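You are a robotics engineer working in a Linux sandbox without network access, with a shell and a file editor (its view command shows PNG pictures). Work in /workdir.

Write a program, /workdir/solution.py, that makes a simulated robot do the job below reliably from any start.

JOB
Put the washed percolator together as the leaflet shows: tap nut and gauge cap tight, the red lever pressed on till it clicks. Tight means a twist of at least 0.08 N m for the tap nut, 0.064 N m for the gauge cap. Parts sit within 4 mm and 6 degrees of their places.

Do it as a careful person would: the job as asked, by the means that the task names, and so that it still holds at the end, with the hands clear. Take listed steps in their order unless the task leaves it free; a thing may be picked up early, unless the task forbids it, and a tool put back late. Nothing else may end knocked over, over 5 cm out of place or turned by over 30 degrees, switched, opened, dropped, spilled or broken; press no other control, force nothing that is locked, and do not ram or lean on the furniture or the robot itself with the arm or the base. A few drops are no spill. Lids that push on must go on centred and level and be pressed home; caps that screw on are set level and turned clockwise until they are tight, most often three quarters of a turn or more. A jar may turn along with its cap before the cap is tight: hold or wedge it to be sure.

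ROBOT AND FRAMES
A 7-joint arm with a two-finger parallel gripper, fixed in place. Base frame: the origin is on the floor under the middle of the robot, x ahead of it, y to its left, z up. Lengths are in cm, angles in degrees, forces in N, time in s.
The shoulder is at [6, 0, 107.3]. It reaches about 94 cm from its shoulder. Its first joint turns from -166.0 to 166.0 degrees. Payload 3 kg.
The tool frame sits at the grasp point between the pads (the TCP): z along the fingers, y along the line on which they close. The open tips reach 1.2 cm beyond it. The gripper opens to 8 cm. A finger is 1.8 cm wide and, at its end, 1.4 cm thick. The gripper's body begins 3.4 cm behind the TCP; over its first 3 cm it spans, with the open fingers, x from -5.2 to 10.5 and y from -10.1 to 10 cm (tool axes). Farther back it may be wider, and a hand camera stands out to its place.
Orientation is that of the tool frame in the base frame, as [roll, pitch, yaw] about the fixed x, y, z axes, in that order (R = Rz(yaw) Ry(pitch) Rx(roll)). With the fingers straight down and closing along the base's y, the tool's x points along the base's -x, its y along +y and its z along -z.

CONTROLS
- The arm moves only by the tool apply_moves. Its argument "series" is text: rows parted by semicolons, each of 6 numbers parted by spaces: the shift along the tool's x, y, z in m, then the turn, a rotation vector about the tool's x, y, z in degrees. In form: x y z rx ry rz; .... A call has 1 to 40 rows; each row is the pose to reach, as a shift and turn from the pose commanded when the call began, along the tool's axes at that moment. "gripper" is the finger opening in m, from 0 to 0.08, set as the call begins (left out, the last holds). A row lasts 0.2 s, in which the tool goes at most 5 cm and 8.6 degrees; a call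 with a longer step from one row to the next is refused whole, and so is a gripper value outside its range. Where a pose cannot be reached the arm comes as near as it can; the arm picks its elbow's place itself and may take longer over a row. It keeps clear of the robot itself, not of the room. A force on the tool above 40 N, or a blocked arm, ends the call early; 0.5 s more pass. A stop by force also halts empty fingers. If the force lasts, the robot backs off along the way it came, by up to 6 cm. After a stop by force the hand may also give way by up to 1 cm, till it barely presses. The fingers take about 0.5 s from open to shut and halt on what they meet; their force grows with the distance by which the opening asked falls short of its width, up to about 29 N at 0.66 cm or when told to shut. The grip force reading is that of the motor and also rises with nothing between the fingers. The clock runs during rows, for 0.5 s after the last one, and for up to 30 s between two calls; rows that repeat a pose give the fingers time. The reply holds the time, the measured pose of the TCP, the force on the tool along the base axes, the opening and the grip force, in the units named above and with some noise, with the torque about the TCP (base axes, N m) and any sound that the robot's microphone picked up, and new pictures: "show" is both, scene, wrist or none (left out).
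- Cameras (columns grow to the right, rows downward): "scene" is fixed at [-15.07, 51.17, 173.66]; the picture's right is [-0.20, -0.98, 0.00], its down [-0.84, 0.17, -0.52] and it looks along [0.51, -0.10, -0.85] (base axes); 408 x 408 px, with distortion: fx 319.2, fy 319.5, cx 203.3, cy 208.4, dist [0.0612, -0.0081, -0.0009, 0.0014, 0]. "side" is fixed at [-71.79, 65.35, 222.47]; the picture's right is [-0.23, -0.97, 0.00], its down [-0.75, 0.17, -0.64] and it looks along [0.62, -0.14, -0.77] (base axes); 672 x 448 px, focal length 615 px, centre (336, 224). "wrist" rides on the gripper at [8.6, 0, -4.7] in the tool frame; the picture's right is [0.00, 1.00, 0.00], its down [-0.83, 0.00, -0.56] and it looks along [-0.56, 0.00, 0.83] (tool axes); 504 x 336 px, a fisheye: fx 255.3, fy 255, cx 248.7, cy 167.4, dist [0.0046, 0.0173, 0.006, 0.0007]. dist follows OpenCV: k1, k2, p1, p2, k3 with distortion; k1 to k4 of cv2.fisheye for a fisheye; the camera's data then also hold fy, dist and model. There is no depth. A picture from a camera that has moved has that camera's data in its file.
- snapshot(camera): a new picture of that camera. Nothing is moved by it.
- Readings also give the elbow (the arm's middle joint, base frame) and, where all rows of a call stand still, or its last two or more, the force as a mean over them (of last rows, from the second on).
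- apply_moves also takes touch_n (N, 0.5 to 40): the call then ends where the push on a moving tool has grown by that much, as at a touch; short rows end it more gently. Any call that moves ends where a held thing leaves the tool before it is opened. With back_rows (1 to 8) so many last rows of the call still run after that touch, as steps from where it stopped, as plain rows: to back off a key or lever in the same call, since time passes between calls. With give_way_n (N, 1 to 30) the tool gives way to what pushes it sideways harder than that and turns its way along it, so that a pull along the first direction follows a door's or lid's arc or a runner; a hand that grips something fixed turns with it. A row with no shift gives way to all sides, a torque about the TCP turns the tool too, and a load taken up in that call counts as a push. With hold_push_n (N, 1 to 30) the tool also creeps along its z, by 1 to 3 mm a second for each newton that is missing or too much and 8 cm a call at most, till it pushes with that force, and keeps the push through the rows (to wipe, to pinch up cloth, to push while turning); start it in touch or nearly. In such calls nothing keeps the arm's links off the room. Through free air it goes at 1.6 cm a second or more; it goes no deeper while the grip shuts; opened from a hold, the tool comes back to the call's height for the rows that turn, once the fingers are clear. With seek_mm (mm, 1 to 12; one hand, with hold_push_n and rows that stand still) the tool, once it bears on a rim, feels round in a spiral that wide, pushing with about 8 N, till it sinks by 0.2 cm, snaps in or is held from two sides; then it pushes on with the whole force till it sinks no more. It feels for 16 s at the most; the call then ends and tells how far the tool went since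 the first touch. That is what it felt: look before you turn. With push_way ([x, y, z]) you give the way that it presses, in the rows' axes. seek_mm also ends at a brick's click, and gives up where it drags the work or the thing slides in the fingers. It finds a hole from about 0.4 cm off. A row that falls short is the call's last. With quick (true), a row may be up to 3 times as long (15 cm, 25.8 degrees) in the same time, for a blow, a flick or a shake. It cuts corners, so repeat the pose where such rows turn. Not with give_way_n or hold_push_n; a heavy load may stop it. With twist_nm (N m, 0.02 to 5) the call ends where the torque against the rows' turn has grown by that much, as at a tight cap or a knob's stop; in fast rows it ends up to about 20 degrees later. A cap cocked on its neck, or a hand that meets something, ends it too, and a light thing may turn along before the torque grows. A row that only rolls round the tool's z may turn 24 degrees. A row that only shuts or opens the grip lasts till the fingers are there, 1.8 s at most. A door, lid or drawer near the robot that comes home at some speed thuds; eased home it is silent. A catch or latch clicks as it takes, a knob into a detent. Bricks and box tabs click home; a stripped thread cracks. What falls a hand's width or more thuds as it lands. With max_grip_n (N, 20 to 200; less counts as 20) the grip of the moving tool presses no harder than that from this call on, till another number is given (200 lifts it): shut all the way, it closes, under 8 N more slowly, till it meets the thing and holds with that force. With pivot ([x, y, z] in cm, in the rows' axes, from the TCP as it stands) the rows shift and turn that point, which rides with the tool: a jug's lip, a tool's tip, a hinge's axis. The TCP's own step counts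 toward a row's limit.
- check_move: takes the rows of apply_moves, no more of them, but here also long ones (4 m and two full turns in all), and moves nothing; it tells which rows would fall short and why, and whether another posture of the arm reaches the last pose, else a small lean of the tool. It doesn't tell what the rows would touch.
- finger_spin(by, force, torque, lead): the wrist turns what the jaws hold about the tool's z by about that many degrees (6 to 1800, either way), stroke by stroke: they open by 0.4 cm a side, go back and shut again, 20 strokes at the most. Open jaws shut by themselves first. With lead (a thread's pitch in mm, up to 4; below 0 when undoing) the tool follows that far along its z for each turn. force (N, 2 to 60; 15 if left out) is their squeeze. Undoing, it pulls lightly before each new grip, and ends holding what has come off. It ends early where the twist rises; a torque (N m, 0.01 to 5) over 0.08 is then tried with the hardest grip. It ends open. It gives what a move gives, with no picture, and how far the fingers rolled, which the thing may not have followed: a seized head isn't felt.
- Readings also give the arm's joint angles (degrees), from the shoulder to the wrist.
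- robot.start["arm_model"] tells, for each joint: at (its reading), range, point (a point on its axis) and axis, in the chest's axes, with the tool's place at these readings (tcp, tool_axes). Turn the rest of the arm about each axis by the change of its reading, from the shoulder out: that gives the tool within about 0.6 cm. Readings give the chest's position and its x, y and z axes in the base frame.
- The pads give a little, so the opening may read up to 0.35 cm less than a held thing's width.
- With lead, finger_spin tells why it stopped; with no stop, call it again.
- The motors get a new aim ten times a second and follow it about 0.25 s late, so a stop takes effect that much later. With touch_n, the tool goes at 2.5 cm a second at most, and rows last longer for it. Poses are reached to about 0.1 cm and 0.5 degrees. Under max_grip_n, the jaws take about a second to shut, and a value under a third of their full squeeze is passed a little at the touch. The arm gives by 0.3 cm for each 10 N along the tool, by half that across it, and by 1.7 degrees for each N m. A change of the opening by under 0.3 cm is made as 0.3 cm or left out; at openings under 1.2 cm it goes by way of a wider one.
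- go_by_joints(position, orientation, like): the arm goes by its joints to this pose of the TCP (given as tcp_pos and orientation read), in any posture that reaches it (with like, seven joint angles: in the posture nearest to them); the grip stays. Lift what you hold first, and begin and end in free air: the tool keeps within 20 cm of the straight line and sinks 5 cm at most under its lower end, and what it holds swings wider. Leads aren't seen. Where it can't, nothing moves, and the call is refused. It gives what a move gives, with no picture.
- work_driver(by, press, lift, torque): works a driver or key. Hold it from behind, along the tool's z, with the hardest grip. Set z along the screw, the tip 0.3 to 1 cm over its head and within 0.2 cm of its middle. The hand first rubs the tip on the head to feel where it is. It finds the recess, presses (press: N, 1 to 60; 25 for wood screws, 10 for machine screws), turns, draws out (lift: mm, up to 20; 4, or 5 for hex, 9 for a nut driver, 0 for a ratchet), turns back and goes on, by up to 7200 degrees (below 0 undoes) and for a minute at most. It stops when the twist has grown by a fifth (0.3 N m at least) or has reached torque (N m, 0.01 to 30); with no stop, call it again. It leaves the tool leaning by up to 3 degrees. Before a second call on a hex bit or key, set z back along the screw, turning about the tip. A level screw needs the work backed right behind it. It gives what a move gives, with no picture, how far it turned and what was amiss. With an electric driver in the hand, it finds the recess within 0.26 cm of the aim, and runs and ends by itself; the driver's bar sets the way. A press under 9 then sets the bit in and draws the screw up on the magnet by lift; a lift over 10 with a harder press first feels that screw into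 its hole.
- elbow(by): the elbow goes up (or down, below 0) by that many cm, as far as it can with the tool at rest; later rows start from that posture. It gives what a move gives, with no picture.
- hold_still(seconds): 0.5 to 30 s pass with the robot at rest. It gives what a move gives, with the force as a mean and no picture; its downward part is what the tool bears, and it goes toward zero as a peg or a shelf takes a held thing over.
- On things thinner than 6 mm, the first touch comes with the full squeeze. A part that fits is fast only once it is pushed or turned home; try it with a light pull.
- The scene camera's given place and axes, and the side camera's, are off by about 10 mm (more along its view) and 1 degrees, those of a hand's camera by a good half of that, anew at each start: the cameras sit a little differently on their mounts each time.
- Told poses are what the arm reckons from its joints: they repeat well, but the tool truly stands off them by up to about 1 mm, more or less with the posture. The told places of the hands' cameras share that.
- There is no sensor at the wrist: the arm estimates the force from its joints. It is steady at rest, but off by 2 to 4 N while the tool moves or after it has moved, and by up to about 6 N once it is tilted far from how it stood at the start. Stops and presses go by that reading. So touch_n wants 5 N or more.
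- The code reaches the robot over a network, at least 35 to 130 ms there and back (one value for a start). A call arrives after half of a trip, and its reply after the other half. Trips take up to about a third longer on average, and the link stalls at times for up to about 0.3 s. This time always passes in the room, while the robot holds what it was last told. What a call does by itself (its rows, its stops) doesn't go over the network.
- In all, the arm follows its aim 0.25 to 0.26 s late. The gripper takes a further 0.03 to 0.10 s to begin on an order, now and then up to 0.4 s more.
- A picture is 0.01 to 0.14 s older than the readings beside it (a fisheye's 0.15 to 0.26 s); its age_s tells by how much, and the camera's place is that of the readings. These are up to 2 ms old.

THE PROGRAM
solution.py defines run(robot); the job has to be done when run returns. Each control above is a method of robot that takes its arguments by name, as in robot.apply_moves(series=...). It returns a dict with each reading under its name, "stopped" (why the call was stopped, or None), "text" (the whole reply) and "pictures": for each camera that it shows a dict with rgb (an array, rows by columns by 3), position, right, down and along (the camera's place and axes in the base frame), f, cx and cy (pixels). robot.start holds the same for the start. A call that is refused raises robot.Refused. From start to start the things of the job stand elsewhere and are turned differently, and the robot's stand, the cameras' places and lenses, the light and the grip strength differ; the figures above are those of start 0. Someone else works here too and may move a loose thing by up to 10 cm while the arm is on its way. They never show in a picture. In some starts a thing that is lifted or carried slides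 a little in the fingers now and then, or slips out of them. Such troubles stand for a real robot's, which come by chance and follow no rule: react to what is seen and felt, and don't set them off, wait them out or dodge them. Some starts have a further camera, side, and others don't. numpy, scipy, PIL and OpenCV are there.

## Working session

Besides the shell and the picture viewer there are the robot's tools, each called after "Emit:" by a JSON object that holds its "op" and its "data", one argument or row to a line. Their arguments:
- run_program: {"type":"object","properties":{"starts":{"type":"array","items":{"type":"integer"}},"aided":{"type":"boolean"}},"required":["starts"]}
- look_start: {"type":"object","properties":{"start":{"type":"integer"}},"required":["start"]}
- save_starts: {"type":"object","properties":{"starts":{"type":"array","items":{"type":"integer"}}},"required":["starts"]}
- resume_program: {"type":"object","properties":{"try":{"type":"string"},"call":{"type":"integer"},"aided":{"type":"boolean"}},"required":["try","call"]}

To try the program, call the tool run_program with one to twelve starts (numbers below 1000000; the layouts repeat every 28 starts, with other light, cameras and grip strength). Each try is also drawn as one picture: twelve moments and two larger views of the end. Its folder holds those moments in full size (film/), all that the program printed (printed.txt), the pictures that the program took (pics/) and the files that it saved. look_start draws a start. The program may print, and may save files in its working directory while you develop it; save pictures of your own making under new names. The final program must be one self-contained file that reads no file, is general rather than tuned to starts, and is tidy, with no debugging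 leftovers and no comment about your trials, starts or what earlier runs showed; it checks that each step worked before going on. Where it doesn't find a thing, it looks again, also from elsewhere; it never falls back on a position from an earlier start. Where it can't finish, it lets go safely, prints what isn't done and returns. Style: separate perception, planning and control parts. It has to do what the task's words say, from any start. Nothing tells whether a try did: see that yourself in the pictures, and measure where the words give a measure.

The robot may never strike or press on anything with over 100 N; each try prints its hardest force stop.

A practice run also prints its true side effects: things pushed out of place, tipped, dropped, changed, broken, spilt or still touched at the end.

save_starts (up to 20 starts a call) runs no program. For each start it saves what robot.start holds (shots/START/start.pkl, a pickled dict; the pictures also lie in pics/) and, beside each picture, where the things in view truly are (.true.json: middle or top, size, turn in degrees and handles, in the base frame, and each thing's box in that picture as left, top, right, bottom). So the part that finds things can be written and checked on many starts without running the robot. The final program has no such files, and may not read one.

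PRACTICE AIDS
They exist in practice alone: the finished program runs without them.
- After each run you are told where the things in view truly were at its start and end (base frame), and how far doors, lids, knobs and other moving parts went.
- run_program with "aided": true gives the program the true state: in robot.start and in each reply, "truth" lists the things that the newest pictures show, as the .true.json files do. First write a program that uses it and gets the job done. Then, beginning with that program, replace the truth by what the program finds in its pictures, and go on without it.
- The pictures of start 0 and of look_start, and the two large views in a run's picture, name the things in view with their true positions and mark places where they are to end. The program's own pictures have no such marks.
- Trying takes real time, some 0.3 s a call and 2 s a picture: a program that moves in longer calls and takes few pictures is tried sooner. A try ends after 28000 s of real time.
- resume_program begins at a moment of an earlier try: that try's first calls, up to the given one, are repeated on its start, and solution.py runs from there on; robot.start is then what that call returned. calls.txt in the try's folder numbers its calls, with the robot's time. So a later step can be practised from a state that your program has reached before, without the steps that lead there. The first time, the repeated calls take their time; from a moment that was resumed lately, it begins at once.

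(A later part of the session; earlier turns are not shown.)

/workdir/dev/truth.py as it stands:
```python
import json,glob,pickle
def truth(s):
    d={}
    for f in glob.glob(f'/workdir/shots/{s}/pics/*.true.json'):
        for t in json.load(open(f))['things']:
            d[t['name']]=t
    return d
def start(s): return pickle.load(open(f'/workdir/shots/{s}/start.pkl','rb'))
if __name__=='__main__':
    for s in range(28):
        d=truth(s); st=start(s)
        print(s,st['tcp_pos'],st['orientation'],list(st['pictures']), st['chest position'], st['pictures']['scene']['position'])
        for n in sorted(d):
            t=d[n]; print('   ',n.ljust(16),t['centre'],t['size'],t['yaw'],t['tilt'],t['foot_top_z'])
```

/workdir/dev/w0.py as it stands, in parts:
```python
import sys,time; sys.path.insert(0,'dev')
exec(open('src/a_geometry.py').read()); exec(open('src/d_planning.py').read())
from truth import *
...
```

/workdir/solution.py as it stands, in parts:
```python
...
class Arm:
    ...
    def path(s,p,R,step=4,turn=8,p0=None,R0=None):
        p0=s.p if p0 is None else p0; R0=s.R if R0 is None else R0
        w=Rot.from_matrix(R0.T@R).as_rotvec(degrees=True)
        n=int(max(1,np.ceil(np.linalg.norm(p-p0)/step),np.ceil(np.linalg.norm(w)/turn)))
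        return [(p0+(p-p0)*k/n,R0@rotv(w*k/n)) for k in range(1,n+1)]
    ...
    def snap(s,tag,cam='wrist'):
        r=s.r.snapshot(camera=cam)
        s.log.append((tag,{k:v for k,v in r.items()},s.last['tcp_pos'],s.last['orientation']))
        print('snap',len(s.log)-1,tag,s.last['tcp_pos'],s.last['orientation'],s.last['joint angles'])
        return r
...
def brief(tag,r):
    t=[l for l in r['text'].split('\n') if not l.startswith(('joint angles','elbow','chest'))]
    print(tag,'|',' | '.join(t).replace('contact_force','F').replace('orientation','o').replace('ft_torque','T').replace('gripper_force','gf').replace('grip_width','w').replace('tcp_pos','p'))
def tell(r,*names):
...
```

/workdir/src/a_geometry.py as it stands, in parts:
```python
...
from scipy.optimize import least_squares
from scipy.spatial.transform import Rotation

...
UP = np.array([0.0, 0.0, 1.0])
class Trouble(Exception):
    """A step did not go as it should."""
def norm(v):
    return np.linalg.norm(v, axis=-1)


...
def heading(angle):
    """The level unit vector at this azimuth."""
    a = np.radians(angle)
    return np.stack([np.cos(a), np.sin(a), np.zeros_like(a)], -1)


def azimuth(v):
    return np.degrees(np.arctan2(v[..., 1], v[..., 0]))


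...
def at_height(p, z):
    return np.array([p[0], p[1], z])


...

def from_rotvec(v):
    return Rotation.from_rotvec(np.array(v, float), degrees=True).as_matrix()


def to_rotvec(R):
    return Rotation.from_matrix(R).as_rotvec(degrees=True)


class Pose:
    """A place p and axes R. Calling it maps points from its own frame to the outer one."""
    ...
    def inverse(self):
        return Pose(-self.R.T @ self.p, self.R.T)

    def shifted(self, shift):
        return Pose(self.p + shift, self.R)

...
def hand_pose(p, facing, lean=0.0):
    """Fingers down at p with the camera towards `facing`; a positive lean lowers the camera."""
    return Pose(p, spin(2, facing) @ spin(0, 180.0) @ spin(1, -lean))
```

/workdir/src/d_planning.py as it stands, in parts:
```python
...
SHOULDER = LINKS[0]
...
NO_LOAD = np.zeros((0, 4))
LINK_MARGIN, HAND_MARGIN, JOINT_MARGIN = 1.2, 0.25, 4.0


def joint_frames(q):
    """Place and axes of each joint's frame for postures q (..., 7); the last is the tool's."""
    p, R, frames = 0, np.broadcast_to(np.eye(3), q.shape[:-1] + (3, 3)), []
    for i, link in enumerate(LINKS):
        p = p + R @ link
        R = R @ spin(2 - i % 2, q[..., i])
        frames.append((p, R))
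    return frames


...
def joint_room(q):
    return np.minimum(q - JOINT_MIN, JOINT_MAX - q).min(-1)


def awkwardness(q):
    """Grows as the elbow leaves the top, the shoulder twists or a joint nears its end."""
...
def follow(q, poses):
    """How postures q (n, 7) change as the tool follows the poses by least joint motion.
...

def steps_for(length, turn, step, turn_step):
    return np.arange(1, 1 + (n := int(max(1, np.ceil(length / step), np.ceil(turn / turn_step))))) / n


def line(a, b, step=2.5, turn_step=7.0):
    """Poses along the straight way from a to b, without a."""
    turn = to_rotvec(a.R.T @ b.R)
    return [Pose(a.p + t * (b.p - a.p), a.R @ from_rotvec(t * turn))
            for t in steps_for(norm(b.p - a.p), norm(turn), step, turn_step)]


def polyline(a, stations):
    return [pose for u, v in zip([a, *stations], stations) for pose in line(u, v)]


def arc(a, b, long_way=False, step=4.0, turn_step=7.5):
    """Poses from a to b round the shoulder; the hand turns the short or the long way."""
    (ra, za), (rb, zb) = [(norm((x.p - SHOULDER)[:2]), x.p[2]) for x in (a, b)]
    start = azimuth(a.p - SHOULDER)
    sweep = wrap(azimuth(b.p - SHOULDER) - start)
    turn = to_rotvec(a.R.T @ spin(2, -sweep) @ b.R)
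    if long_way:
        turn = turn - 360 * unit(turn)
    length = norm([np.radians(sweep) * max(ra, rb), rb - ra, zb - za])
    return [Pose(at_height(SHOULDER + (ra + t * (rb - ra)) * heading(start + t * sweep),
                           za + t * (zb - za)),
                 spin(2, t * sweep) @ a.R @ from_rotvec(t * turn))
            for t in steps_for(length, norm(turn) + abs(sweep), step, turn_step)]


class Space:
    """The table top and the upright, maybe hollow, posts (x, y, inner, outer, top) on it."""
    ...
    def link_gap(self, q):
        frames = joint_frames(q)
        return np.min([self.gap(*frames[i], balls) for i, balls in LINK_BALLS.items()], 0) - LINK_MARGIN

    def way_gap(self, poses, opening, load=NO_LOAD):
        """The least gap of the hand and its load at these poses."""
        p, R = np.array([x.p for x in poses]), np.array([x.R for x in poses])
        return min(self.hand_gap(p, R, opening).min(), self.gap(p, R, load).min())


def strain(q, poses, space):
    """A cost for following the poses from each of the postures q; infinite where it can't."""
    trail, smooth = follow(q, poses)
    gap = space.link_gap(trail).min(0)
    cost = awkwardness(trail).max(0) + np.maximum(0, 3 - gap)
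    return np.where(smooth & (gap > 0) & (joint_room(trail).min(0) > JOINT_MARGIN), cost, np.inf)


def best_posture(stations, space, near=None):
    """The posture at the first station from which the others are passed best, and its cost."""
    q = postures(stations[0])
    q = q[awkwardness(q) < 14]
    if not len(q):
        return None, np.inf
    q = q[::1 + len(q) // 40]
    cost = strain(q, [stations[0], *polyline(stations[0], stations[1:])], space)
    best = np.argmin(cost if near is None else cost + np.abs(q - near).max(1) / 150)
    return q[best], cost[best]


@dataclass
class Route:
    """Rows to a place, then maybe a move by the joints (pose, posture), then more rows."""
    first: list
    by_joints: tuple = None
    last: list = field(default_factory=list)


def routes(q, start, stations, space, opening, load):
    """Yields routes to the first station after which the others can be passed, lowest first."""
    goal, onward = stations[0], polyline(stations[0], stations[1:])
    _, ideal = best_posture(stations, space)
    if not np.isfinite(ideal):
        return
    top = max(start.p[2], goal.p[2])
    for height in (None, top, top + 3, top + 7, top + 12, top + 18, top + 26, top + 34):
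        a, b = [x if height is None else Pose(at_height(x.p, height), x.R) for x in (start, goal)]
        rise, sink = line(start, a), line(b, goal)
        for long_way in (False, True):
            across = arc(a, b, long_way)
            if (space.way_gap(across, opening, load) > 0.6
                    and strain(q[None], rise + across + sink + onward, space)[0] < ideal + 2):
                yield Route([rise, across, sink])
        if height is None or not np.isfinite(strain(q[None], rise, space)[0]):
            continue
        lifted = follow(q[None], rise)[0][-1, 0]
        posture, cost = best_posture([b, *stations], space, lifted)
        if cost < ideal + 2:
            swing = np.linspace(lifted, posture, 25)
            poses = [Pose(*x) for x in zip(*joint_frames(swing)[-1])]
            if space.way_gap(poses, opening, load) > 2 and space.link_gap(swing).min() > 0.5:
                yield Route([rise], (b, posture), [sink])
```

View /workdir/view/a.png

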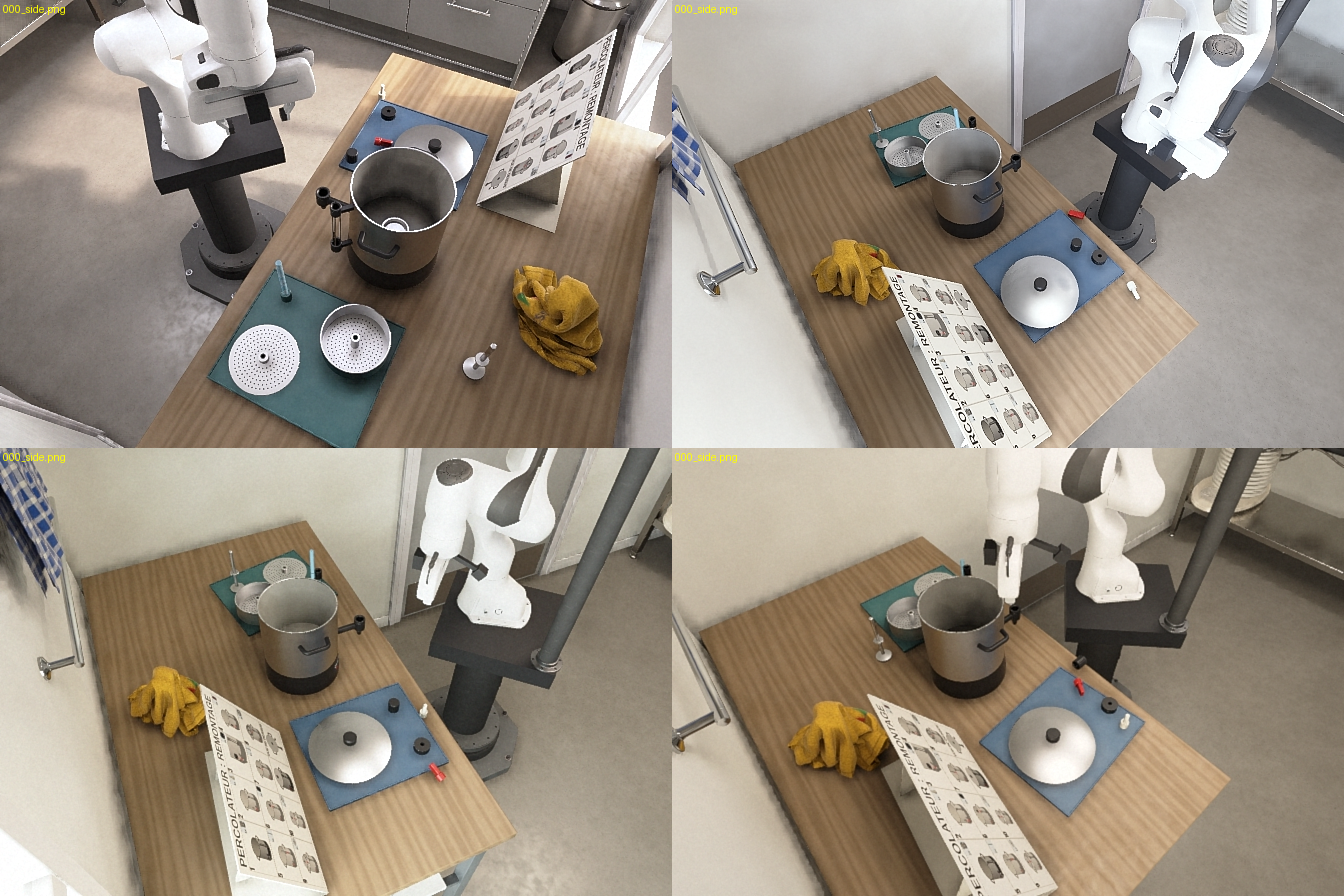

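```bash
cd /workdir; python3 - <<'E'
s=open('src/d_planning.py').read()
a=s.index('def steps_for'); b=s.index('def line(')
s=s[:a]+'''def steps_for(length, turn, step, turn_step):
    """Shares of a way, in rows that start and end gently."""
    needed, count = max(length / step, turn / turn_step), 1
    while True:
        k = np.arange(count)
        sizes = np.minimum(1, np.minimum(k + 1, count - k) / 2.5)
        if sizes.sum() >= needed:
            return np.cumsum(sizes) / sizes.sum()
        count += 1


'''+s[b:]
s=s.replace("def line(a, b, step=2.5, turn_step=7.0)","def line(a, b, step=3.0, turn_step=8.0)").replace("step=4.0, turn_step=7.5","step=4.2, turn_step=8.0")
s=s.replace("LINK_MARGIN, HAND_MARGIN, JOINT_MARGIN = 1.2,","LINK_MARGIN, HAND_MARGIN, JOINT_MARGIN = 0.9,")
open('src/d_planning.py','w').write(s)
E
cat > src/e_arm.py <<'E'
# ======================================================================================
# Control: the arm
# ======================================================================================


class Arm:
    """Moves the hand and keeps its latest readings."""

    def __init__(self, robot):
        self.robot, self.load = robot, NO_LOAD
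        self.note(robot.start)

    def note(self, reply):
        turn = Rotation.from_euler("xyz", reply["orientation"], degrees=True)
        self.pose = Pose(reply["tcp_pos"], turn.as_matrix())
        self.q = np.array(reply["joint angles"], float)
        self.width = reply["grip_width"]
        self.force = np.array(reply["contact_force"], float)
        self.stopped, self.text = reply["stopped"], reply["text"]

    def rows(self, poses, **options):
        """Runs rows through the poses; tells whether all of them ran without a stop."""
        base = self.pose
        while poses:
            batch, poses = poses[:40], poses[40:]
            steps = [base.inverse() @ pose for pose in batch]
            series = "; ".join(" ".join(f"{x:.5f}" for x in (*s.p / 100, *to_rotvec(s.R)))
                               for s in steps)
            self.note(self.robot.apply_moves(series=series, **options))
            base = batch[-1]
            if self.stopped or norm(self.pose.p - base.p) > 2.5:
                return False
        return True

    def run(self, *legs, **options):
        """Goes along the legs through free air, resting for a row after each."""
        if not self.rows([pose for leg in legs for pose in leg + leg[-1:]], **options):
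            raise Trouble(f"a move ended early ({self.stopped or 'out of reach'})")

    def go(self, goal, step=3.0, **options):
        self.run(line(self.pose, goal, step), **options)

    def settle(self, goal):
        """Takes out what the arm is still off a pose close by."""
        for _ in range(3):
            off = self.pose.inverse() @ goal
            if norm(off.p) < 0.04 and norm(to_rotvec(off.R)) < 0.3:
                return
            self.run(line(self.pose, goal))

    def feel(self, shift, force, step=0.4):
        """Goes slowly by a shift; tells whether the hand met something on the way."""
        self.rows(line(self.pose, self.pose.shifted(shift), step), touch_n=force)
        return bool(self.stopped)

    def jaws(self, opening):
        self.rows([self.pose], gripper=float(np.clip(opening, 0, 8)) / 100)

    def travel(self, stations, space):
        """Goes to the first station, in a posture from which the others can be passed."""
        goal = stations[0]
        for route in routes(self.q, self.pose, stations, space, self.width, self.load):
            self.run(*route.first)
            if route.by_joints:
                pose, posture = route.by_joints
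                angles = Rotation.from_matrix(pose.R).as_euler("xyz", degrees=True)
                try:
                    self.note(self.robot.go_by_joints(position=pose.p.tolist(),
                                                      orientation=angles.tolist(),
                                                      like=posture.tolist()))
                except self.robot.Refused:
                    continue
                if self.stopped:
                    raise Trouble(f"a move by the joints ended early ({self.stopped})")
                self.go(goal)
            return
        raise Trouble("no free way to the place")


E
python3 - <<'E'
s=open('/workdir/src/d_planning.py').read()
a=s.index('@dataclass\nclass Route'); 
s=s[:a]+'''@dataclass
class Route:
    """Legs of rows, then maybe a move by the joints to a (pose, posture) above the goal."""
    first: list
    by_joints: tuple = None


def routes(q, start, stations, space, opening, load):
    """Yields routes to the first station after which the others can be passed, lowest first."""
    goal, onward = stations[0], polyline(stations[0], stations[1:])
    _, ideal = best_posture(stations, space)
    if not np.isfinite(ideal):
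        return
    top = max(start.p[2], goal.p[2])
    for height in (None, top, top + 3, top + 7, top + 12, top + 18, top + 26, top + 34):
        a, b = [x if height is None else Pose(at_height(x.p, height), x.R) for x in (start, goal)]
        rise, sink = line(start, a), line(b, goal)
        for long_way in (False, True):
            across = arc(a, b, long_way)
            if space.way_gap(across, opening, load) < 0.6:
                continue
            trail, smooth = follow(q[None], rise + across + sink)
            if (smooth[0] and np.isfinite(hardship(trail, space)[0])
                    and strain(trail[-1], [goal, *onward], space)[0] < ideal + 1.5):
                yield Route([leg for leg in (rise, across, sink) if len(leg) > 1 or leg is across])
        if height is None or not np.isfinite(strain(q[None], rise, space, slack=0.6)[0]):
            continue
        lifted = follow(q[None], rise)[0][-1, 0]
        posture, cost = best_posture([b, *stations], space, lifted)
        if cost < ideal + 1.5:
            swing = np.linspace(lifted, posture, 25)
            poses = [Pose(*x) for x in zip(*joint_frames(swing)[-1])]
            if space.way_gap(poses, opening, load) > 2 and space.link_gap(swing).min() > 0.5:
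                yield Route([rise], (b, posture))


'''
a=s.index('def strain('); b=s.index('def best_posture')
s=s[:a]+'''def hardship(trail, space, slack=0.0):
    """A cost for each trail of postures (steps, n, 7); infinite where it isn't free."""
    gap = space.link_gap(trail).min(0)
    cost = awkwardness(trail).max(0) + np.maximum(0, 3 - gap)
    return np.where((gap > -slack) & (joint_room(trail).min(0) > JOINT_MARGIN - 6 * slack), cost, np.inf)


def strain(q, poses, space, slack=0.0):
    """The cost of following the poses from each of the postures q."""
    trail, smooth = follow(q, poses)
    return np.where(smooth, hardship(trail, space, slack), np.inf)


'''+s[b:]
open('/workdir/src/d_planning.py','w').write(s)
E
cat > dev/collect.py <<'E'
import pickle
def aim(target,dist,facing,lean=0):
    h=hand_pose([0,0,0],facing,lean); return h.shifted(np.array(target)-h(np.array([8.565,0,-4.778])+dist*np.array([-.5627,0,.8267])))
def run(robot):
    arm=Arm(robot); P=[t for t in robot.start['truth'] if t['name']=='percolator'][0]
    key=min(LAY,key=lambda s:norm(np.array(LAY[s]['percolator'][0])-P['centre'])+norm(np.array(LAY[s]['tcp'])-robot.start['tcp_pos']))
    d=LAY[key]; t=d['percolator'][1]-90; c=at_height(np.array(d['percolator'][0])-4.4*heading(t),98.6); f,l=heading(t),heading(t-90)
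    posts=[(*c[:2],9.7,10.1,98.6),(*(c+17.5*f)[:2],0,2.1,87),(*(c+13.5*heading(t+45))[:2],0,1.5,98.6),(*(c+31*l-52*f)[:2],0,32,108)]
    for sg in (90,-90):
        for k in (-2.2,0,2.2): posts.append((*(c+12.2*heading(t+sg)+k*f)[:2],0,1.9,96.5))
    for n,r,h in (('filter basket',7,5),('spreader plate',7.2,2),('pump stem',1.3,15.2),('sight tube',.6,16.6),('percolator lid',10.3,5.3)):
        posts.append((*d[n][0][:2],0,r,74.8+h))
    S=Space(74.8,posts); log=[]
    def snap(tag,options):
        for pose in options:
            if S.way_gap([pose],8)<1.5 or not best_posture([pose],S)[1]<6: continue
            try: arm.travel([pose],S)
            except Trouble as e: print(tag,e); continue
            r=robot.snapshot(camera='wrist'); log.append((tag,r['pictures']['wrist'],r['truth'],arm.pose.p,arm.pose.R,arm.width))
            print(tag,arm.text.split('\n')[0],np.round(arm.pose.p-pose.p,2),arm.q); return
        print(tag,'NO POSE')
    arm.jaws(8)
    snap('survey',[hand_pose(at_height(SHOULDER+42*heading(25),122),205)])
    for y in (-90,0,90): snap('pot',[hand_pose(c+7*f+13*UP,t+y)])
    snap('pot',[hand_pose(c+15*f+7*UP,t+50)]); snap('pot',[hand_pose(c+15*f+7*UP,t-50)])
    snap('pot',[aim(c+8*f-6*UP,26,t-80,20)]); snap('pot',[aim(c+8*f-6*UP,26,t,-30)])
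    def to_robot(p): return azimuth(SHOULDER-p)
    z=at_height(c+31*l+15*f,75)
    for y in (35,-35): snap('left',[aim(z,34,to_robot(z)+y,ln) for ln in (-15,-25,-35)])
    for n in ('gauge cap','tap lever','tap nut','tap plunger','percolator lid'):
        p=np.array(d[n][0]); big=n=='percolator lid'
        for y in (40,-40): snap(n,[aim(p,24 if big else 15.5+k,to_robot(p)+y+e,ln) for k in (0,3) for ln in (0,15) for e in (0,-20,20)])
    z=at_height(c-32*l-2*f,75)
    for y in (-35,35): snap('right',[aim(z,40+k,to_robot(z)+y,ln) for k in (0,5) for ln in (0,10,-10)])
    for n,dist in (('sight tube',22),('spreader plate',20),('filter basket',20),('pump stem',22)):
        p=np.array(d[n][0])
        for y in (35,-35): snap(n,[aim(p,dist+k,to_robot(p)+y+e,ln) for k in (0,4,8,12) for ln in (0,15,30) for e in (0,-20,20)])
    pickle.dump((key,log),open('log.pkl','wb'))
E
cat > dev/mk_collect.py <<'E'
import sys; sys.path.insert(0,'dev')
from truth import *
L={s:dict({n:(t['centre'],t['yaw']) for n,t in truth(s).items()},tcp=start(s)['tcp_pos']) for s in range(28)}
open('solution.py','w').write(''.join(open(f).read() for f in ('src/a_geometry.py','src/d_planning.py','src/e_arm.py'))+'LAY='+repr(L)+'\n'+open('dev/collect.py').read())
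print([start(s)['tcp_pos'] for s in range(28)])
E
python3 dev/mk_collect.py
cat > dev/fake.py <<'E'
"""kinematic stand-in for the robot, to test planning offline"""
import sys,time; sys.path.insert(0,'dev')
from truth import *
import numpy as np
class Fake:
    class Refused(Exception): pass
    def __init__(s,G,n):
        s.G=G; s.start=dict(start(n),truth=list(truth(n).values())); s.q=np.array(s.start['joint angles'],float); s.t=0; s.w=8; s.nj=0
    def reply(s):
        p,R=s.G['joint_frames'](s.q)[-1]
        return {'tcp_pos':p,'orientation':s.G['Rotation'].from_matrix(R).as_euler('xyz',degrees=True),'joint angles':s.q.round(1),'grip_width':s.w,'contact_force':[0,0,0],'stopped':None,'text':f'time {s.t:.1f} joints {s.nj}'}
    def apply_moves(s,series,gripper=None,**k):
        G=s.G; base=G['Pose'](*G['joint_frames'](s.q)[-1]); rows=np.array([[float(x) for x in r.split()] for r in series.split(';')])
        ps=[base@G['Pose'](r[:3]*100,G['from_rotvec'](r[3:])) for r in rows]
        for a,b in zip([base]+ps,ps): assert G['norm'](a.p-b.p)<=5 and G['norm'](G['to_rotvec'](a.R.T@b.R))<=8.6,(a.p,b.p)
        s.q=G['follow'](s.q[None],ps)[0][-1,0]; s.t+=.2*len(ps)+.6
        if gripper is not None: s.w=gripper*100
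        return s.reply()
    def go_by_joints(s,position,orientation,like): s.q=np.array(like); s.t+=5; s.nj+=1; return s.reply()
    def snapshot(s,camera): return {'pictures':{'wrist':None},'truth':[]}
if __name__=='__main__':
    import os; G={}; exec(open('solution.py').read(),G); os.chdir('/tmp')
    for n in map(int,sys.argv[1:]):
        t=time.time(); G['run'](Fake(G,n)); print('cpu',time.time()-t)
E
python3 dev/fake.py 0 19 | cut -c1-150
```

```text
[[37.3, 8.22, 113.47], [13.99, 38.01, 108.65], [43.62, 5.75, 105.51], [32.41, -19.61, 107.05], [16.12, 36.83, 108.73], [6.72, 41.77, 104.53], [31.34, 46.42, 110.19], [50.44, 19.04, 109.47], [48.19, -6.32, 109.82], [39.71, -12.82, 103.88], [42.49, 21.64, 106.89], [3.45, 47.62, 111.51], [43.86, 20.65, 109.24], [28.03, 46.39, 104.11], [38.49, -17.68, 109.45], [39.96, 29.9, 111.51], [43.48, 13.6, 113.3], [40.22, 12.34, 102.91], [40.39, 1.9, 107.31], [39.88, 27.62, 103.18], [12.25, 46.1, 104.33], [32.95, 17.61, 110.25], [38.11, 29.98, 105.78], [38.58, 29.41, 104.61], [41.56, 24.12, 110.06], [34.01, -22.85, 109.45], [4.84, 39.74, 112.16], [30.05, 38.1, 112.92]]
survey time 2.8 joints 0 [ 0. -0.  0.] [ 2.530e+01 -2.510e+01 -3.000e-01  1.224e+02 -1.000e-01  8.270e+01
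  1.000e-01]
pot time 6.6 joints 0 [0. 0. 0.] [ 23.5  -3.9  17.6 116.2   1.3  67.5  85.6]
pot time 10.0 joints 0 [0. 0. 0.] [ 26.   -3.8  15.1 116.2   1.1  67.5  -4.3]
pot time 13.4 joints 0 [0. 0. 0.] [ 28.5  -3.8  12.7 116.2   0.9  67.5 -94.1]
pot time 15.6 joints 0 [0. 0. 0.] [ 26.1 -15.   14.2 137.    4.3  57.7 -57.5]
pot time 19.4 joints 0 [0. 0. 0.] [ 14.1 -16.2  25.7 136.9   8.2  58.   39.5]
pot time 22.2 joints 0 [-0. -0. -0.] [ 10.1  -6.8  48.7 126.1 -17.   60.9 102.2]
pot time 26.2 joints 0 [-0.  0. -0.] [  8.9  27.   43.   82.2 -14.5 107.8   7.8]
left time 29.2 joints 0 [0. 0. 0.] [ 11.9   7.6  66.  123.  -16.3  67.6 -24.8]
left time 32.4 joints 0 [ 0. -0.  0.] [ 16.1   6.3  61.2 123.5   3.6  65.7  34.6]
gauge cap time 35.8 joints 0 [ 0. -0. -0.] [ 13.   21.1  51.2 141.  -34.2  29.9 -15.8]
gauge cap time 39.0 joints 0 [ 0.  0. -0.] [ 28.6  16.   37.2 142.  -21.7  26.8  55.6]
tap lever time 42.4 joints 0 [-0. -0. -0.] [ 19.1  25.3  50.  136.7 -38.   32.1 -13.4]
tap lever time 45.6 joints 0 [ 0.  0. -0.] [ 34.3  19.6  36.  138.  -24.7  28.2  57.7]
tap nut time 49.0 joints 0 [-0. -0. -0.] [ 30.8  32.3  50.2 128.4 -42.4  37.5 -11.2]
tap nut time 52.2 joints 0 [ 0. -0. -0.] [ 44.8  25.6  36.6 129.8 -28.7  32.5  60.1]
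tap plunger time 55.6 joints 0 [-0. -0. -0.] [ 34.8  31.9  54.1 128.3 -42.   39.7 -11.5]
tap plunger time 58.8 joints 0 [ 0. -0. -0.] [ 48.5  24.5  40.6 129.7 -28.4  34.6  59.9]
percolator lid time 62.6 joints 0 [ 0.  0. -0.] [ 19.7  29.5  51.4 114.5 -30.1  50.2 -23.3]
percolator lid time 66.2 joints 0 [-0.  0. -0.] [ 37.3  24.1  38.6 115.2 -20.3  47.3  56.5]
right time 71.4 joints 0 [ 0. -0. -0.] [  4.5  13.1  20.  108.1  -5.2  59.6  46. ]
right time 75.2 joints 0 [-0.  0. -0.] [-11.5  13.2  21.  108.1  -5.4  59.7 -38.9]
sight tube time 77.2 joints 0 [-0. -0.  0.] [-11.2  -3.9  23.  140.    2.2  43.6 -39.2]
sight tube time 80.4 joints 0 [ 0. -0.  0.] [-11.6  -4.   28.6 140.    2.8  43.6  35.6]
spreader plate time 83.8 joints 0 [-0.  0. -0.] [-20.9  24.5  24.4 119.2 -15.7  39.3 -25.9]
spreader plate time 87.4 joints 0 [-0.  0. -0.] [ -2.8  23.6   9.7 118.   -6.1  38.9  61.3]
filter basket time 91.8 joints 0 [ 0. -0. -0.] [-10.2  36.6  32.5 100.4 -24.6  50.3 -42. ]
filter basket time 96.0 joints 0 [ 0. -0.  0.] [ -3.5  19.4  27.  112.8 -11.3  50.3  24.3]
pump stem time 98.8 joints 0 [-0.  0.  0.] [  1.4  62.2  32.   50.9 -20.8  60.5 -33.3]
pump stem time 102.0 joints 0 [-0. -0. -0.] [ 20.3  58.9  12.   50.8 -22.6  60.7  48.2]
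cpu 1.0282132625579834
survey time 3.4 joints 0 [0. 0. 0.] [ 38.  -25.6 -10.3 122.4  -4.5  82.9   4.2]
pot time 7.4 joints 0 [0. 0. 0.] [ 15.9  12.7 -25.3  96.8   5.6  71.8  79.4]
pot time 10.8 joints 0 [ 0. -0.  0.] [  9.2  12.1 -17.8  96.8   3.9  71.7  -9.4]
pot time 14.2 joints 0 [ 0. -0.  0.] [  3.   11.8 -10.9  96.9   2.3  71.6 -98.4]
pot time 16.4 joints 0 [ 0. -0.  0.] [ 5.000e+00  1.000e-01 -1.300e+01  1.207e+02  0.000e+00  5.920e+01
 -5.800e+01]
pot time 20.2 joints 0 [ 0. -0.  0.] [ 5.100e+00  1.000e-01 -1.310e+01  1.207e+02  0.000e+00  5.920e+01
  4.200e+01]
pot time 22.8 joints 0 [ 0. -0. -0.] [ 15.2   7.5  -6.4 111.5 -21.7  62.4  99.2]
pot time 26.8 joints 0 [-0. -0. -0.] [ -5.   48.3  -1.3  38.7  -2.5 122.8  -6.9]
left time 29.6 joints 0 [-0.  0.  0.] [ 10.7  12.2  13.9 111.6 -12.   69.6 -28.5]
left time 32.8 joints 0 [-0.  0.  0.] [ 13.5  12.   10.5 111.7   6.9  68.9  32.2]
gauge cap time 36.0 joints 0 [0. 0. 0.] [  7.6  24.6  14.6 123.3 -11.   33.3 -32.5]
gauge cap time 39.2 joints 0 [-0.  0.  0.] [ 22.5  23.8   0.3 123.5  -0.2  32.7  40.3]
tap lever time 42.6 joints 0 [-0. -0.  0.] [  3.4  14.   12.3 144.1  -7.7  22.4 -34.5]
tap lever time 45.8 joints 0 [ 0. -0.  0.] [ 17.7  13.6  -0.6 144.2   0.4  22.2  39.9]
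tap nut time 49.4 joints 0 [-0.  0.  0.] [ 12.1  26.4  17.3 122.  -13.9  33.4 -30.6]
tap nut time 52.6 joints 0 [-0. -0.  0.] [ 27.2  25.2   2.7 122.3  -2.1  32.5  41.5]
tap plunger time 56.0 joints 0 [-0. -0.  0.] [ 21.   36.7  19.9 106.1 -18.4  40.3 -28.5]
tap plunger time 59.2 joints 0 [0. 0. 0.] [ 35.2  34.8   5.  106.6  -4.5  38.7  43. ]
percolator lid time 63.0 joints 0 [ 0. -0.  0.] [  7.2  36.6  13.4  88.4  -9.6  56.2 -37.2]
percolator lid time 66.4 joints 0 [-0. -0.  0.] [22.8 35.8  0.6 88.5 -0.4 55.7 42.8]
right time 71.6 joints 0 [0. 0. 0.] [ -9.3  30.3 -17.1  82.8   9.2  68.3  36.5]
right time 75.2 joints 0 [0. 0. 0.] [-28.1  29.6  -9.7  82.9   5.2  68.  -44.4]
sight tube time 77.0 joints 0 [ 0. -0. -0.] [-22.5  18.3  -8.6 110.6   3.5  51.4 -39.3]
sight tube time 80.2 joints 0 [-0.  0. -0.] [-11.2  18.8 -16.4 110.6   6.7  51.6  32.6]
spreader plate time 84.8 joints 0 [-0.  0.  0.] [-32.3  40.7  -8.6  88.7   7.2  51.2 -40.3]
spreader plate time 87.8 joints 0 [-0.  0.  0.] [-20.   42.5 -20.8  88.3  17.6  52.5  26.5]
filter basket time 91.0 joints 0 [0. 0. 0.] [-25.4  66.7  -4.7  39.1   4.5  74.3 -37.3]
filter basket time 94.0 joints 0 [ 0. -0.  0.] [-20.   67.3 -12.9  38.8  12.4  74.7  32.8]
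pump stem time 96.8 joints 0 [ 0.  0. -0.] [-31.7  63.2  -5.9  42.   10.9  60.9 -20.7]
pump stem time 98.8 joints 0 [ 0. -0.  0.] [-24.   63.7 -14.4  42.1   9.5  60.8  14.7]
cpu 0.9810962677001953
```

```bash
cd /workdir; sed -i "s/print(tag,arm.text.split('\\\\n')\[0\],np.round(arm.pose.p-pose.p,2),arm.q)/print(tag,arm.text.split('\\\\n')[0],np.round(arm.pose.p-pose.p,2))/" dev/collect.py; grep -n "print(tag" dev/collect.py; python3 dev/mk_collect.py >/dev/null
```

```text
18:            except Trouble as e: print(tag,e); continue
20:            print(tag,arm.text.split('\n')[0],np.round(arm.pose.p-pose.p,2)); return
21:        print(tag,'NO POSE')
```

Emit:
{"op": "run_program", "data": {
  "starts": [4,6,16,19],
  "aided": true
}}

```text
start 4: the program ran to its end; ended at 105 s after 61 calls; force stops 0; side effects: none; picture: runs/014_start4/film.png
truly, at the start (base frame, cm): percolator middle [44.5, 41.0, 86.3], turned -45.0 degrees; tap plunger middle [11.3, 48.0, 76.5], turned 149.0 degrees; sight tube middle [56.3, 15.2, 83.1], turned -35.0 degrees; pump stem middle [79.6, 22.6, 82.4], turned 67.0 degrees; filter basket middle [68.9, 28.1, 77.3], turned -35.0 degrees; spreader plate middle [69.0, 9.4, 75.8], turned -35.0 degrees; percolator lid middle [25.7, 64.6, 77.4], turned -45.0 degrees; tap nut middle [8.9, 58.1, 75.7], turned -42.0 degrees; tap lever middle [3.7, 63.7, 75.7], turned 135.0 degrees; gauge cap middle [19.1, 49.2, 76.3], turned 128.0 degrees; blue parts tray middle [22.3, 61.2, 74.5], turned -45.0 degrees
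truly, at the end (base frame, cm): percolator middle [44.5, 41.0, 86.3], turned -45.0 degrees; tap plunger middle [11.3, 48.0, 76.5], turned 149.0 degrees; sight tube middle [56.3, 15.2, 83.1], turned -35.0 degrees; pump stem middle [79.6, 22.6, 82.4], turned 67.0 degrees; filter basket middle [68.9, 28.1, 77.3], turned -35.0 degrees; spreader plate middle [69.0, 9.4, 75.8], turned -35.0 degrees; percolator lid middle [25.7, 64.6, 77.4], turned -45.0 degrees; tap nut middle [8.9, 58.1, 75.7], turned -42.0 degrees; tap lever middle [3.7, 63.7, 75.7], turned 135.0 degrees; gauge cap middle [19.1, 49.2, 76.3], turned 128.0 degrees; teal parts tray middle [69.0, 18.6, 75.9], turned -35.0 degrees
survey time: 5.2 [ 0.05 -0.11 -0.05]
pot time: 9.4 [-0.    0.06 -0.03]
pot time: 12.9 [-0.05  0.05  0.01]
pot time: 16.5 [0.02 0.02 0.04]
pot time: 18.8 [ 0.03 -0.09 -0.06]
pot time: 22.8 [-0.02  0.03 -0.01]
pot time: 25.5 [-0.02  0.01  0.05]
pot time: 29.6 [-0.03 -0.05 -0.05]
left time: 32.8 [-0.    0.01  0.05]
left time: 36.1 [ 0.02 -0.   -0.05]
gauge cap time: 39.7 [-0.05 -0.04 -0.02]
gauge cap time: 43.0 [-0.03  0.    0.03]
tap lever time: 46.7 [0.02 0.01 0.02]
tap lever time: 50.1 [-0.01  0.02 -0.05]
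tap nut time: 53.6 [-0.02 -0.    0.02]
tap nut time: 56.9 [ 0.09  0.03 -0.04]
tap plunger time: 60.5 [ 0.01 -0.05  0.  ]
tap plunger time: 63.8 [-0.01  0.07  0.  ]
percolator lid time: 67.6 [-0.08 -0.01  0.09]
percolator lid time: 71.3 [ 0.05 -0.03 -0.  ]
right time: 76.7 [-0.   -0.04 -0.07]
right time: 80.6 [0.02 0.04 0.04]
sight tube time: 82.5 [-0.03  0.03 -0.05]
sight tube time: 85.9 [ 0.02 -0.06  0.03]
spreader plate time: 89.4 [0.05 0.06 0.01]
spreader plate time: 92.7 [-0.02 -0.04 -0.02]
filter basket time: 96.3 [0.06 0.1  0.03]
filter basket time: 99.0 [-0.05 -0.02  0.06]
pump stem time: 101.9 [ 0.02 -0.03 -0.07]
pump stem time: 105.3 [0.03 0.04 0.01]

start 6: the program ran to its end; ended at 106 s after 61 calls; force stops 0; side effects: none; picture: runs/014_start6/film.png
truly, at the start (base frame, cm): percolator middle [40.7, 37.3, 86.3], turned -43.0 degrees; tap plunger middle [2.7, 56.0, 77.2], turned -37.0 degrees; sight tube middle [48.1, 14.1, 83.1], turned -45.0 degrees; pump stem middle [68.4, 37.7, 81.6], turned -116.0 degrees; filter basket middle [62.8, 24.6, 77.3], turned -45.0 degrees; spreader plate middle [59.5, 6.2, 75.8], turned -45.0 degrees; percolator lid middle [20.4, 62.6, 77.4], turned -37.0 degrees; tap nut middle [5.9, 50.6, 75.7], turned -108.0 degrees; tap lever middle [13.3, 45.5, 75.8], turned 106.0 degrees; gauge cap middle [13.0, 36.5, 75.5], turned 138.0 degrees; blue parts tray middle [17.5, 58.8, 74.5], turned -37.0 degrees
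truly, at the end (base frame, cm): percolator middle [40.7, 37.3, 86.3], turned -43.0 degrees; tap plunger middle [2.7, 56.0, 77.2], turned -37.0 degrees; sight tube middle [48.1, 14.1, 83.1], turned -45.0 degrees; pump stem middle [68.4, 37.7, 81.6], turned -116.0 degrees; filter basket middle [62.8, 24.6, 77.3], turned -45.0 degrees; spreader plate middle [59.5, 6.2, 75.8], turned -45.0 degrees; percolator lid middle [20.4, 62.6, 77.4], turned -37.0 degrees; tap nut middle [5.9, 50.6, 75.7], turned -108.0 degrees; tap lever middle [13.3, 45.5, 75.8], turned 106.0 degrees; gauge cap middle [13.0, 36.5, 75.5], turned 138.0 degrees; teal parts tray middle [61.2, 15.2, 75.9], turned -45.0 degrees; yellow t-shirt middle [70.8, 66.1, 77.8], its own corners (two of the hem, then the upper outer ends) [[77.6, 71.3, 74.2], [72.4, 63.8, 74.1], [62.5, 71.9, 74.1], [80.1, 64.9, 74.2]], the middle of its top edge [60.2, 64.1, 74.1], 17% lying open
survey time: 4.4 [-0.06 -0.03  0.  ]
pot time: 8.4 [ 0.09  0.03 -0.02]
pot time: 11.9 [-0.05 -0.01  0.  ]
pot time: 15.3 [ 0.04 -0.01  0.02]
pot time: 17.6 [ 0.01 -0.02  0.02]
pot time: 21.4 [-0.01  0.05 -0.03]
pot time: 24.3 [ 0.02 -0.06  0.03]
pot time: 28.6 [-0.    0.04 -0.02]
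left time: 31.8 [-0.05 -0.05  0.1 ]
left time: 35.0 [ 0.04 -0.02  0.  ]
gauge cap time: 38.5 [-0.15 -0.   -0.03]
gauge cap time: 41.7 [0.05 0.04 0.  ]
tap lever time: 45.0 [ 0.06  0.04 -0.03]
tap lever time: 48.2 [ 0.01 -0.05 -0.08]
tap nut time: 51.7 [-0.01  0.01 -0.01]
tap nut time: 54.9 [-0.03 -0.02 -0.04]
tap plunger time: 58.4 [-0.03 -0.04  0.04]
tap plunger time: 61.6 [ 0.    0.06 -0.04]
percolator lid time: 65.5 [ 0.   -0.07  0.07]
percolator lid time: 69.1 [ 0.03 -0.02  0.02]
right time: 74.6 [-0.04  0.06  0.17]
right time: 78.5 [ 0.06  0.03 -0.02]
sight tube time: 80.5 [-0.   -0.01  0.01]
sight tube time: 83.8 [ 0.04  0.01 -0.01]
spreader plate time: 87.4 [-0.03  0.06  0.  ]
spreader plate time: 91.1 [ 0.03 -0.    0.01]
filter basket time: 95.5 [-0.05 -0.03 -0.01]
filter basket time: 100.0 [-0.05 -0.01 -0.07]
pump stem time: 102.6 [ 0.03 -0.06 -0.06]
pump stem time: 105.9 [-0.1   0.02  0.02]

start 16: the program ran to its end; ended at 109 s after 61 calls; force stops 0; side effects: none; picture: runs/014_start16/film.png
truly, at the start (base frame, cm): percolator middle [51.6, 33.9, 86.3], turned -45.0 degrees; tap plunger middle [7.6, 53.2, 76.4], turned -178.0 degrees; sight tube middle [58.7, 10.6, 83.1], turned -45.0 degrees; pump stem middle [85.6, 42.1, 81.6], turned 99.0 degrees; filter basket middle [73.4, 21.1, 77.3], turned -45.0 degrees; spreader plate middle [70.1, 2.7, 75.8], turned -45.0 degrees; percolator lid middle [32.7, 57.5, 77.4], turned -45.0 degrees; tap nut middle [15.3, 52.1, 75.7], turned -28.0 degrees; tap lever middle [25.0, 46.7, 75.8], turned 57.0 degrees; gauge cap middle [26.9, 37.2, 76.3], turned -146.0 degrees
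truly, at the end (base frame, cm): percolator middle [51.6, 33.9, 86.3], turned -45.0 degrees; tap plunger middle [7.6, 53.2, 76.4], turned -178.0 degrees; sight tube middle [58.7, 10.6, 83.1], turned -45.0 degrees; pump stem middle [85.6, 42.1, 81.6], turned 99.0 degrees; filter basket middle [73.4, 21.1, 77.3], turned -45.0 degrees; spreader plate middle [70.1, 2.7, 75.8], turned -45.0 degrees; percolator lid middle [32.7, 57.5, 77.4], turned -45.0 degrees; tap nut middle [15.3, 52.1, 75.7], turned -28.0 degrees; tap lever middle [25.0, 46.7, 75.8], turned 57.0 degrees; gauge cap middle [26.9, 37.2, 76.3], turned -146.0 degrees; yellow t-shirt middle [81.4, 62.5, 77.8], its own corners (two of the hem, then the upper outer ends) [[88.2, 67.8, 74.2], [83.0, 60.3, 74.1], [73.1, 68.4, 74.1], [90.7, 61.3, 74.2]], the middle of its top edge [70.8, 60.5, 74.1], 17% lying open; teal parts tray middle [71.8, 11.7, 75.9], turned -45.0 degrees
survey time: 2.6 [ 0.03 -0.03 -0.01]
pot time: 6.4 [-0.05  0.02 -0.03]
pot time: 9.9 [-0.05 -0.01  0.04]
pot time: 13.4 [ 0.06 -0.02 -0.03]
pot time: 15.8 [ 0.01 -0.02  0.01]
pot time: 19.7 [-0.04  0.04  0.04]
pot time: 22.6 [0.09 0.02 0.07]
pot time: 26.7 [-0.05 -0.03 -0.03]
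left time: 29.6 [-0.03 -0.06  0.05]
left time: 33.0 [-0.06  0.01  0.06]
gauge cap time: 36.7 [-0.03  0.04 -0.06]
gauge cap time: 40.0 [-0.01  0.01 -0.04]
tap lever time: 43.6 [-0.02 -0.    0.05]
tap lever time: 46.9 [ 0.03 -0.04  0.  ]
tap nut time: 50.6 [ 0.01  0.01 -0.03]
tap nut time: 54.0 [-0.01 -0.02 -0.02]
tap plunger time: 57.5 [ 0.    0.03 -0.02]
tap plunger time: 60.8 [0.04 0.03 0.01]
percolator lid time: 65.0 [-0.05 -0.01  0.06]
percolator lid time: 68.7 [-0.03  0.04  0.01]
right time: 74.0 [ 0.04 -0.07 -0.2 ]
right time: 77.8 [-0.03  0.04  0.  ]
sight tube time: 79.9 [ 0.04 -0.08 -0.07]
sight tube time: 83.2 [-0.04  0.04  0.03]
spreader plate time: 86.7 [ 0.06  0.06 -0.07]
spreader plate time: 90.5 [-0.05 -0.06  0.04]
filter basket time: 95.2 [ 0.06 -0.    0.  ]
filter basket time: 101.4 [0.1  0.01 0.04]
pump stem time: 105.3 [-0.05  0.02 -0.01]
pump stem time: 108.6 [-0.14 -0.03 -0.01]

start 19: the program ran to its end; ended at 99 s after 61 calls; force stops 0; side effects: none; picture: runs/014_start19/film.png
truly, at the start (base frame, cm): percolator middle [70.4, -7.5, 86.3], turned -90.0 degrees; tap plunger middle [55.2, 41.1, 75.0], turned -20.0 degrees; sight tube middle [62.8, -30.9, 83.1], turned -98.0 degrees; pump stem middle [83.6, -48.8, 82.4], turned -118.0 degrees; filter basket middle [80.0, -36.4, 77.3], turned -98.0 degrees; spreader plate middle [63.3, -44.8, 75.8], turned -98.0 degrees; percolator lid middle [75.3, 26.1, 77.5], turned 67.0 degrees; tap nut middle [55.8, 28.6, 75.7], turned 7.0 degrees; tap lever middle [50.5, 13.6, 74.9], turned -153.0 degrees; gauge cap middle [58.5, 22.0, 76.3], turned 44.0 degrees; blue parts tray middle [69.0, 22.5, 74.5], turned -90.0 degrees
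truly, at the end (base frame, cm): percolator middle [70.4, -7.5, 86.3], turned -90.0 degrees; tap plunger middle [55.2, 41.1, 75.0], turned -20.0 degrees; sight tube middle [62.8, -30.9, 83.1], turned -98.0 degrees; pump stem middle [83.6, -48.8, 82.4], turned -118.0 degrees; filter basket middle [80.0, -36.4, 77.3], turned -98.0 degrees; spreader plate middle [63.3, -44.8, 75.8], turned -98.0 degrees; percolator lid middle [75.3, 26.1, 77.5], turned 67.0 degrees; tap nut middle [55.8, 28.6, 75.7], turned 7.0 degrees; tap lever middle [50.5, 13.6, 74.9], turned -153.0 degrees; gauge cap middle [58.5, 22.0, 76.3], turned 44.0 degrees; teal parts tray middle [71.5, -40.7, 75.9], turned -98.0 degrees
survey time: 3.4 [-0.   -0.06  0.  ]
pot time: 7.4 [0.05 0.03 0.2 ]
pot time: 10.8 [-0.01 -0.03 -0.03]
pot time: 14.2 [-0.05 -0.06  0.  ]
pot time: 16.5 [0.01 0.05 0.04]
pot time: 20.3 [ 0.01  0.03 -0.03]
pot time: 22.9 [-0.03 -0.02  0.03]
pot time: 26.9 [ 0.01 -0.03 -0.02]
left time: 29.8 [-0.18 -0.05 -0.08]
left time: 33.0 [ 0.07 -0.01  0.09]
gauge cap time: 36.2 [-0.04 -0.02 -0.09]
gauge cap time: 39.4 [ 0.06 -0.01  0.01]
tap lever time: 42.8 [-0.01 -0.08  0.  ]
tap lever time: 46.0 [-0.01  0.07  0.07]
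tap nut time: 49.7 [ 0.01  0.04 -0.03]
tap nut time: 52.9 [-0.01 -0.01 -0.04]
tap plunger time: 56.3 [ 0.01 -0.06  0.04]
tap plunger time: 59.5 [-0.02  0.02 -0.02]
percolator lid time: 63.4 [ 0.   -0.01 -0.04]
percolator lid time: 66.8 [ 0.05 -0.02  0.03]
right time: 72.0 [ 0.01 -0.02  0.03]
right time: 75.7 [ 0.07 -0.01  0.1 ]
sight tube time: 77.5 [0.01 0.06 0.  ]
sight tube time: 80.7 [-0.04  0.   -0.03]
spreader plate time: 85.3 [-0.02 -0.01 -0.01]
spreader plate time: 88.4 [ 0.03 -0.05 -0.01]
filter basket time: 91.6 [-0.04  0.03  0.06]
filter basket time: 94.6 [ 0.04 -0.04  0.01]
pump stem time: 97.4 [-0.03 -0.    0.03]
pump stem time: 99.4 [-0.01  0.07 -0.06]
```

```bash
cd /workdir; sed -i "s/print(tag,arm.text.split('\\\\n')\[0\],np.round(arm.pose.p-pose.p,2)); return/return/" dev/collect.py; python3 dev/mk_collect.py >/dev/null; ls runs/014_start4
```

```text
calls.txt
film
film.png
log.pkl
pics
printed.txt
solution.py
```

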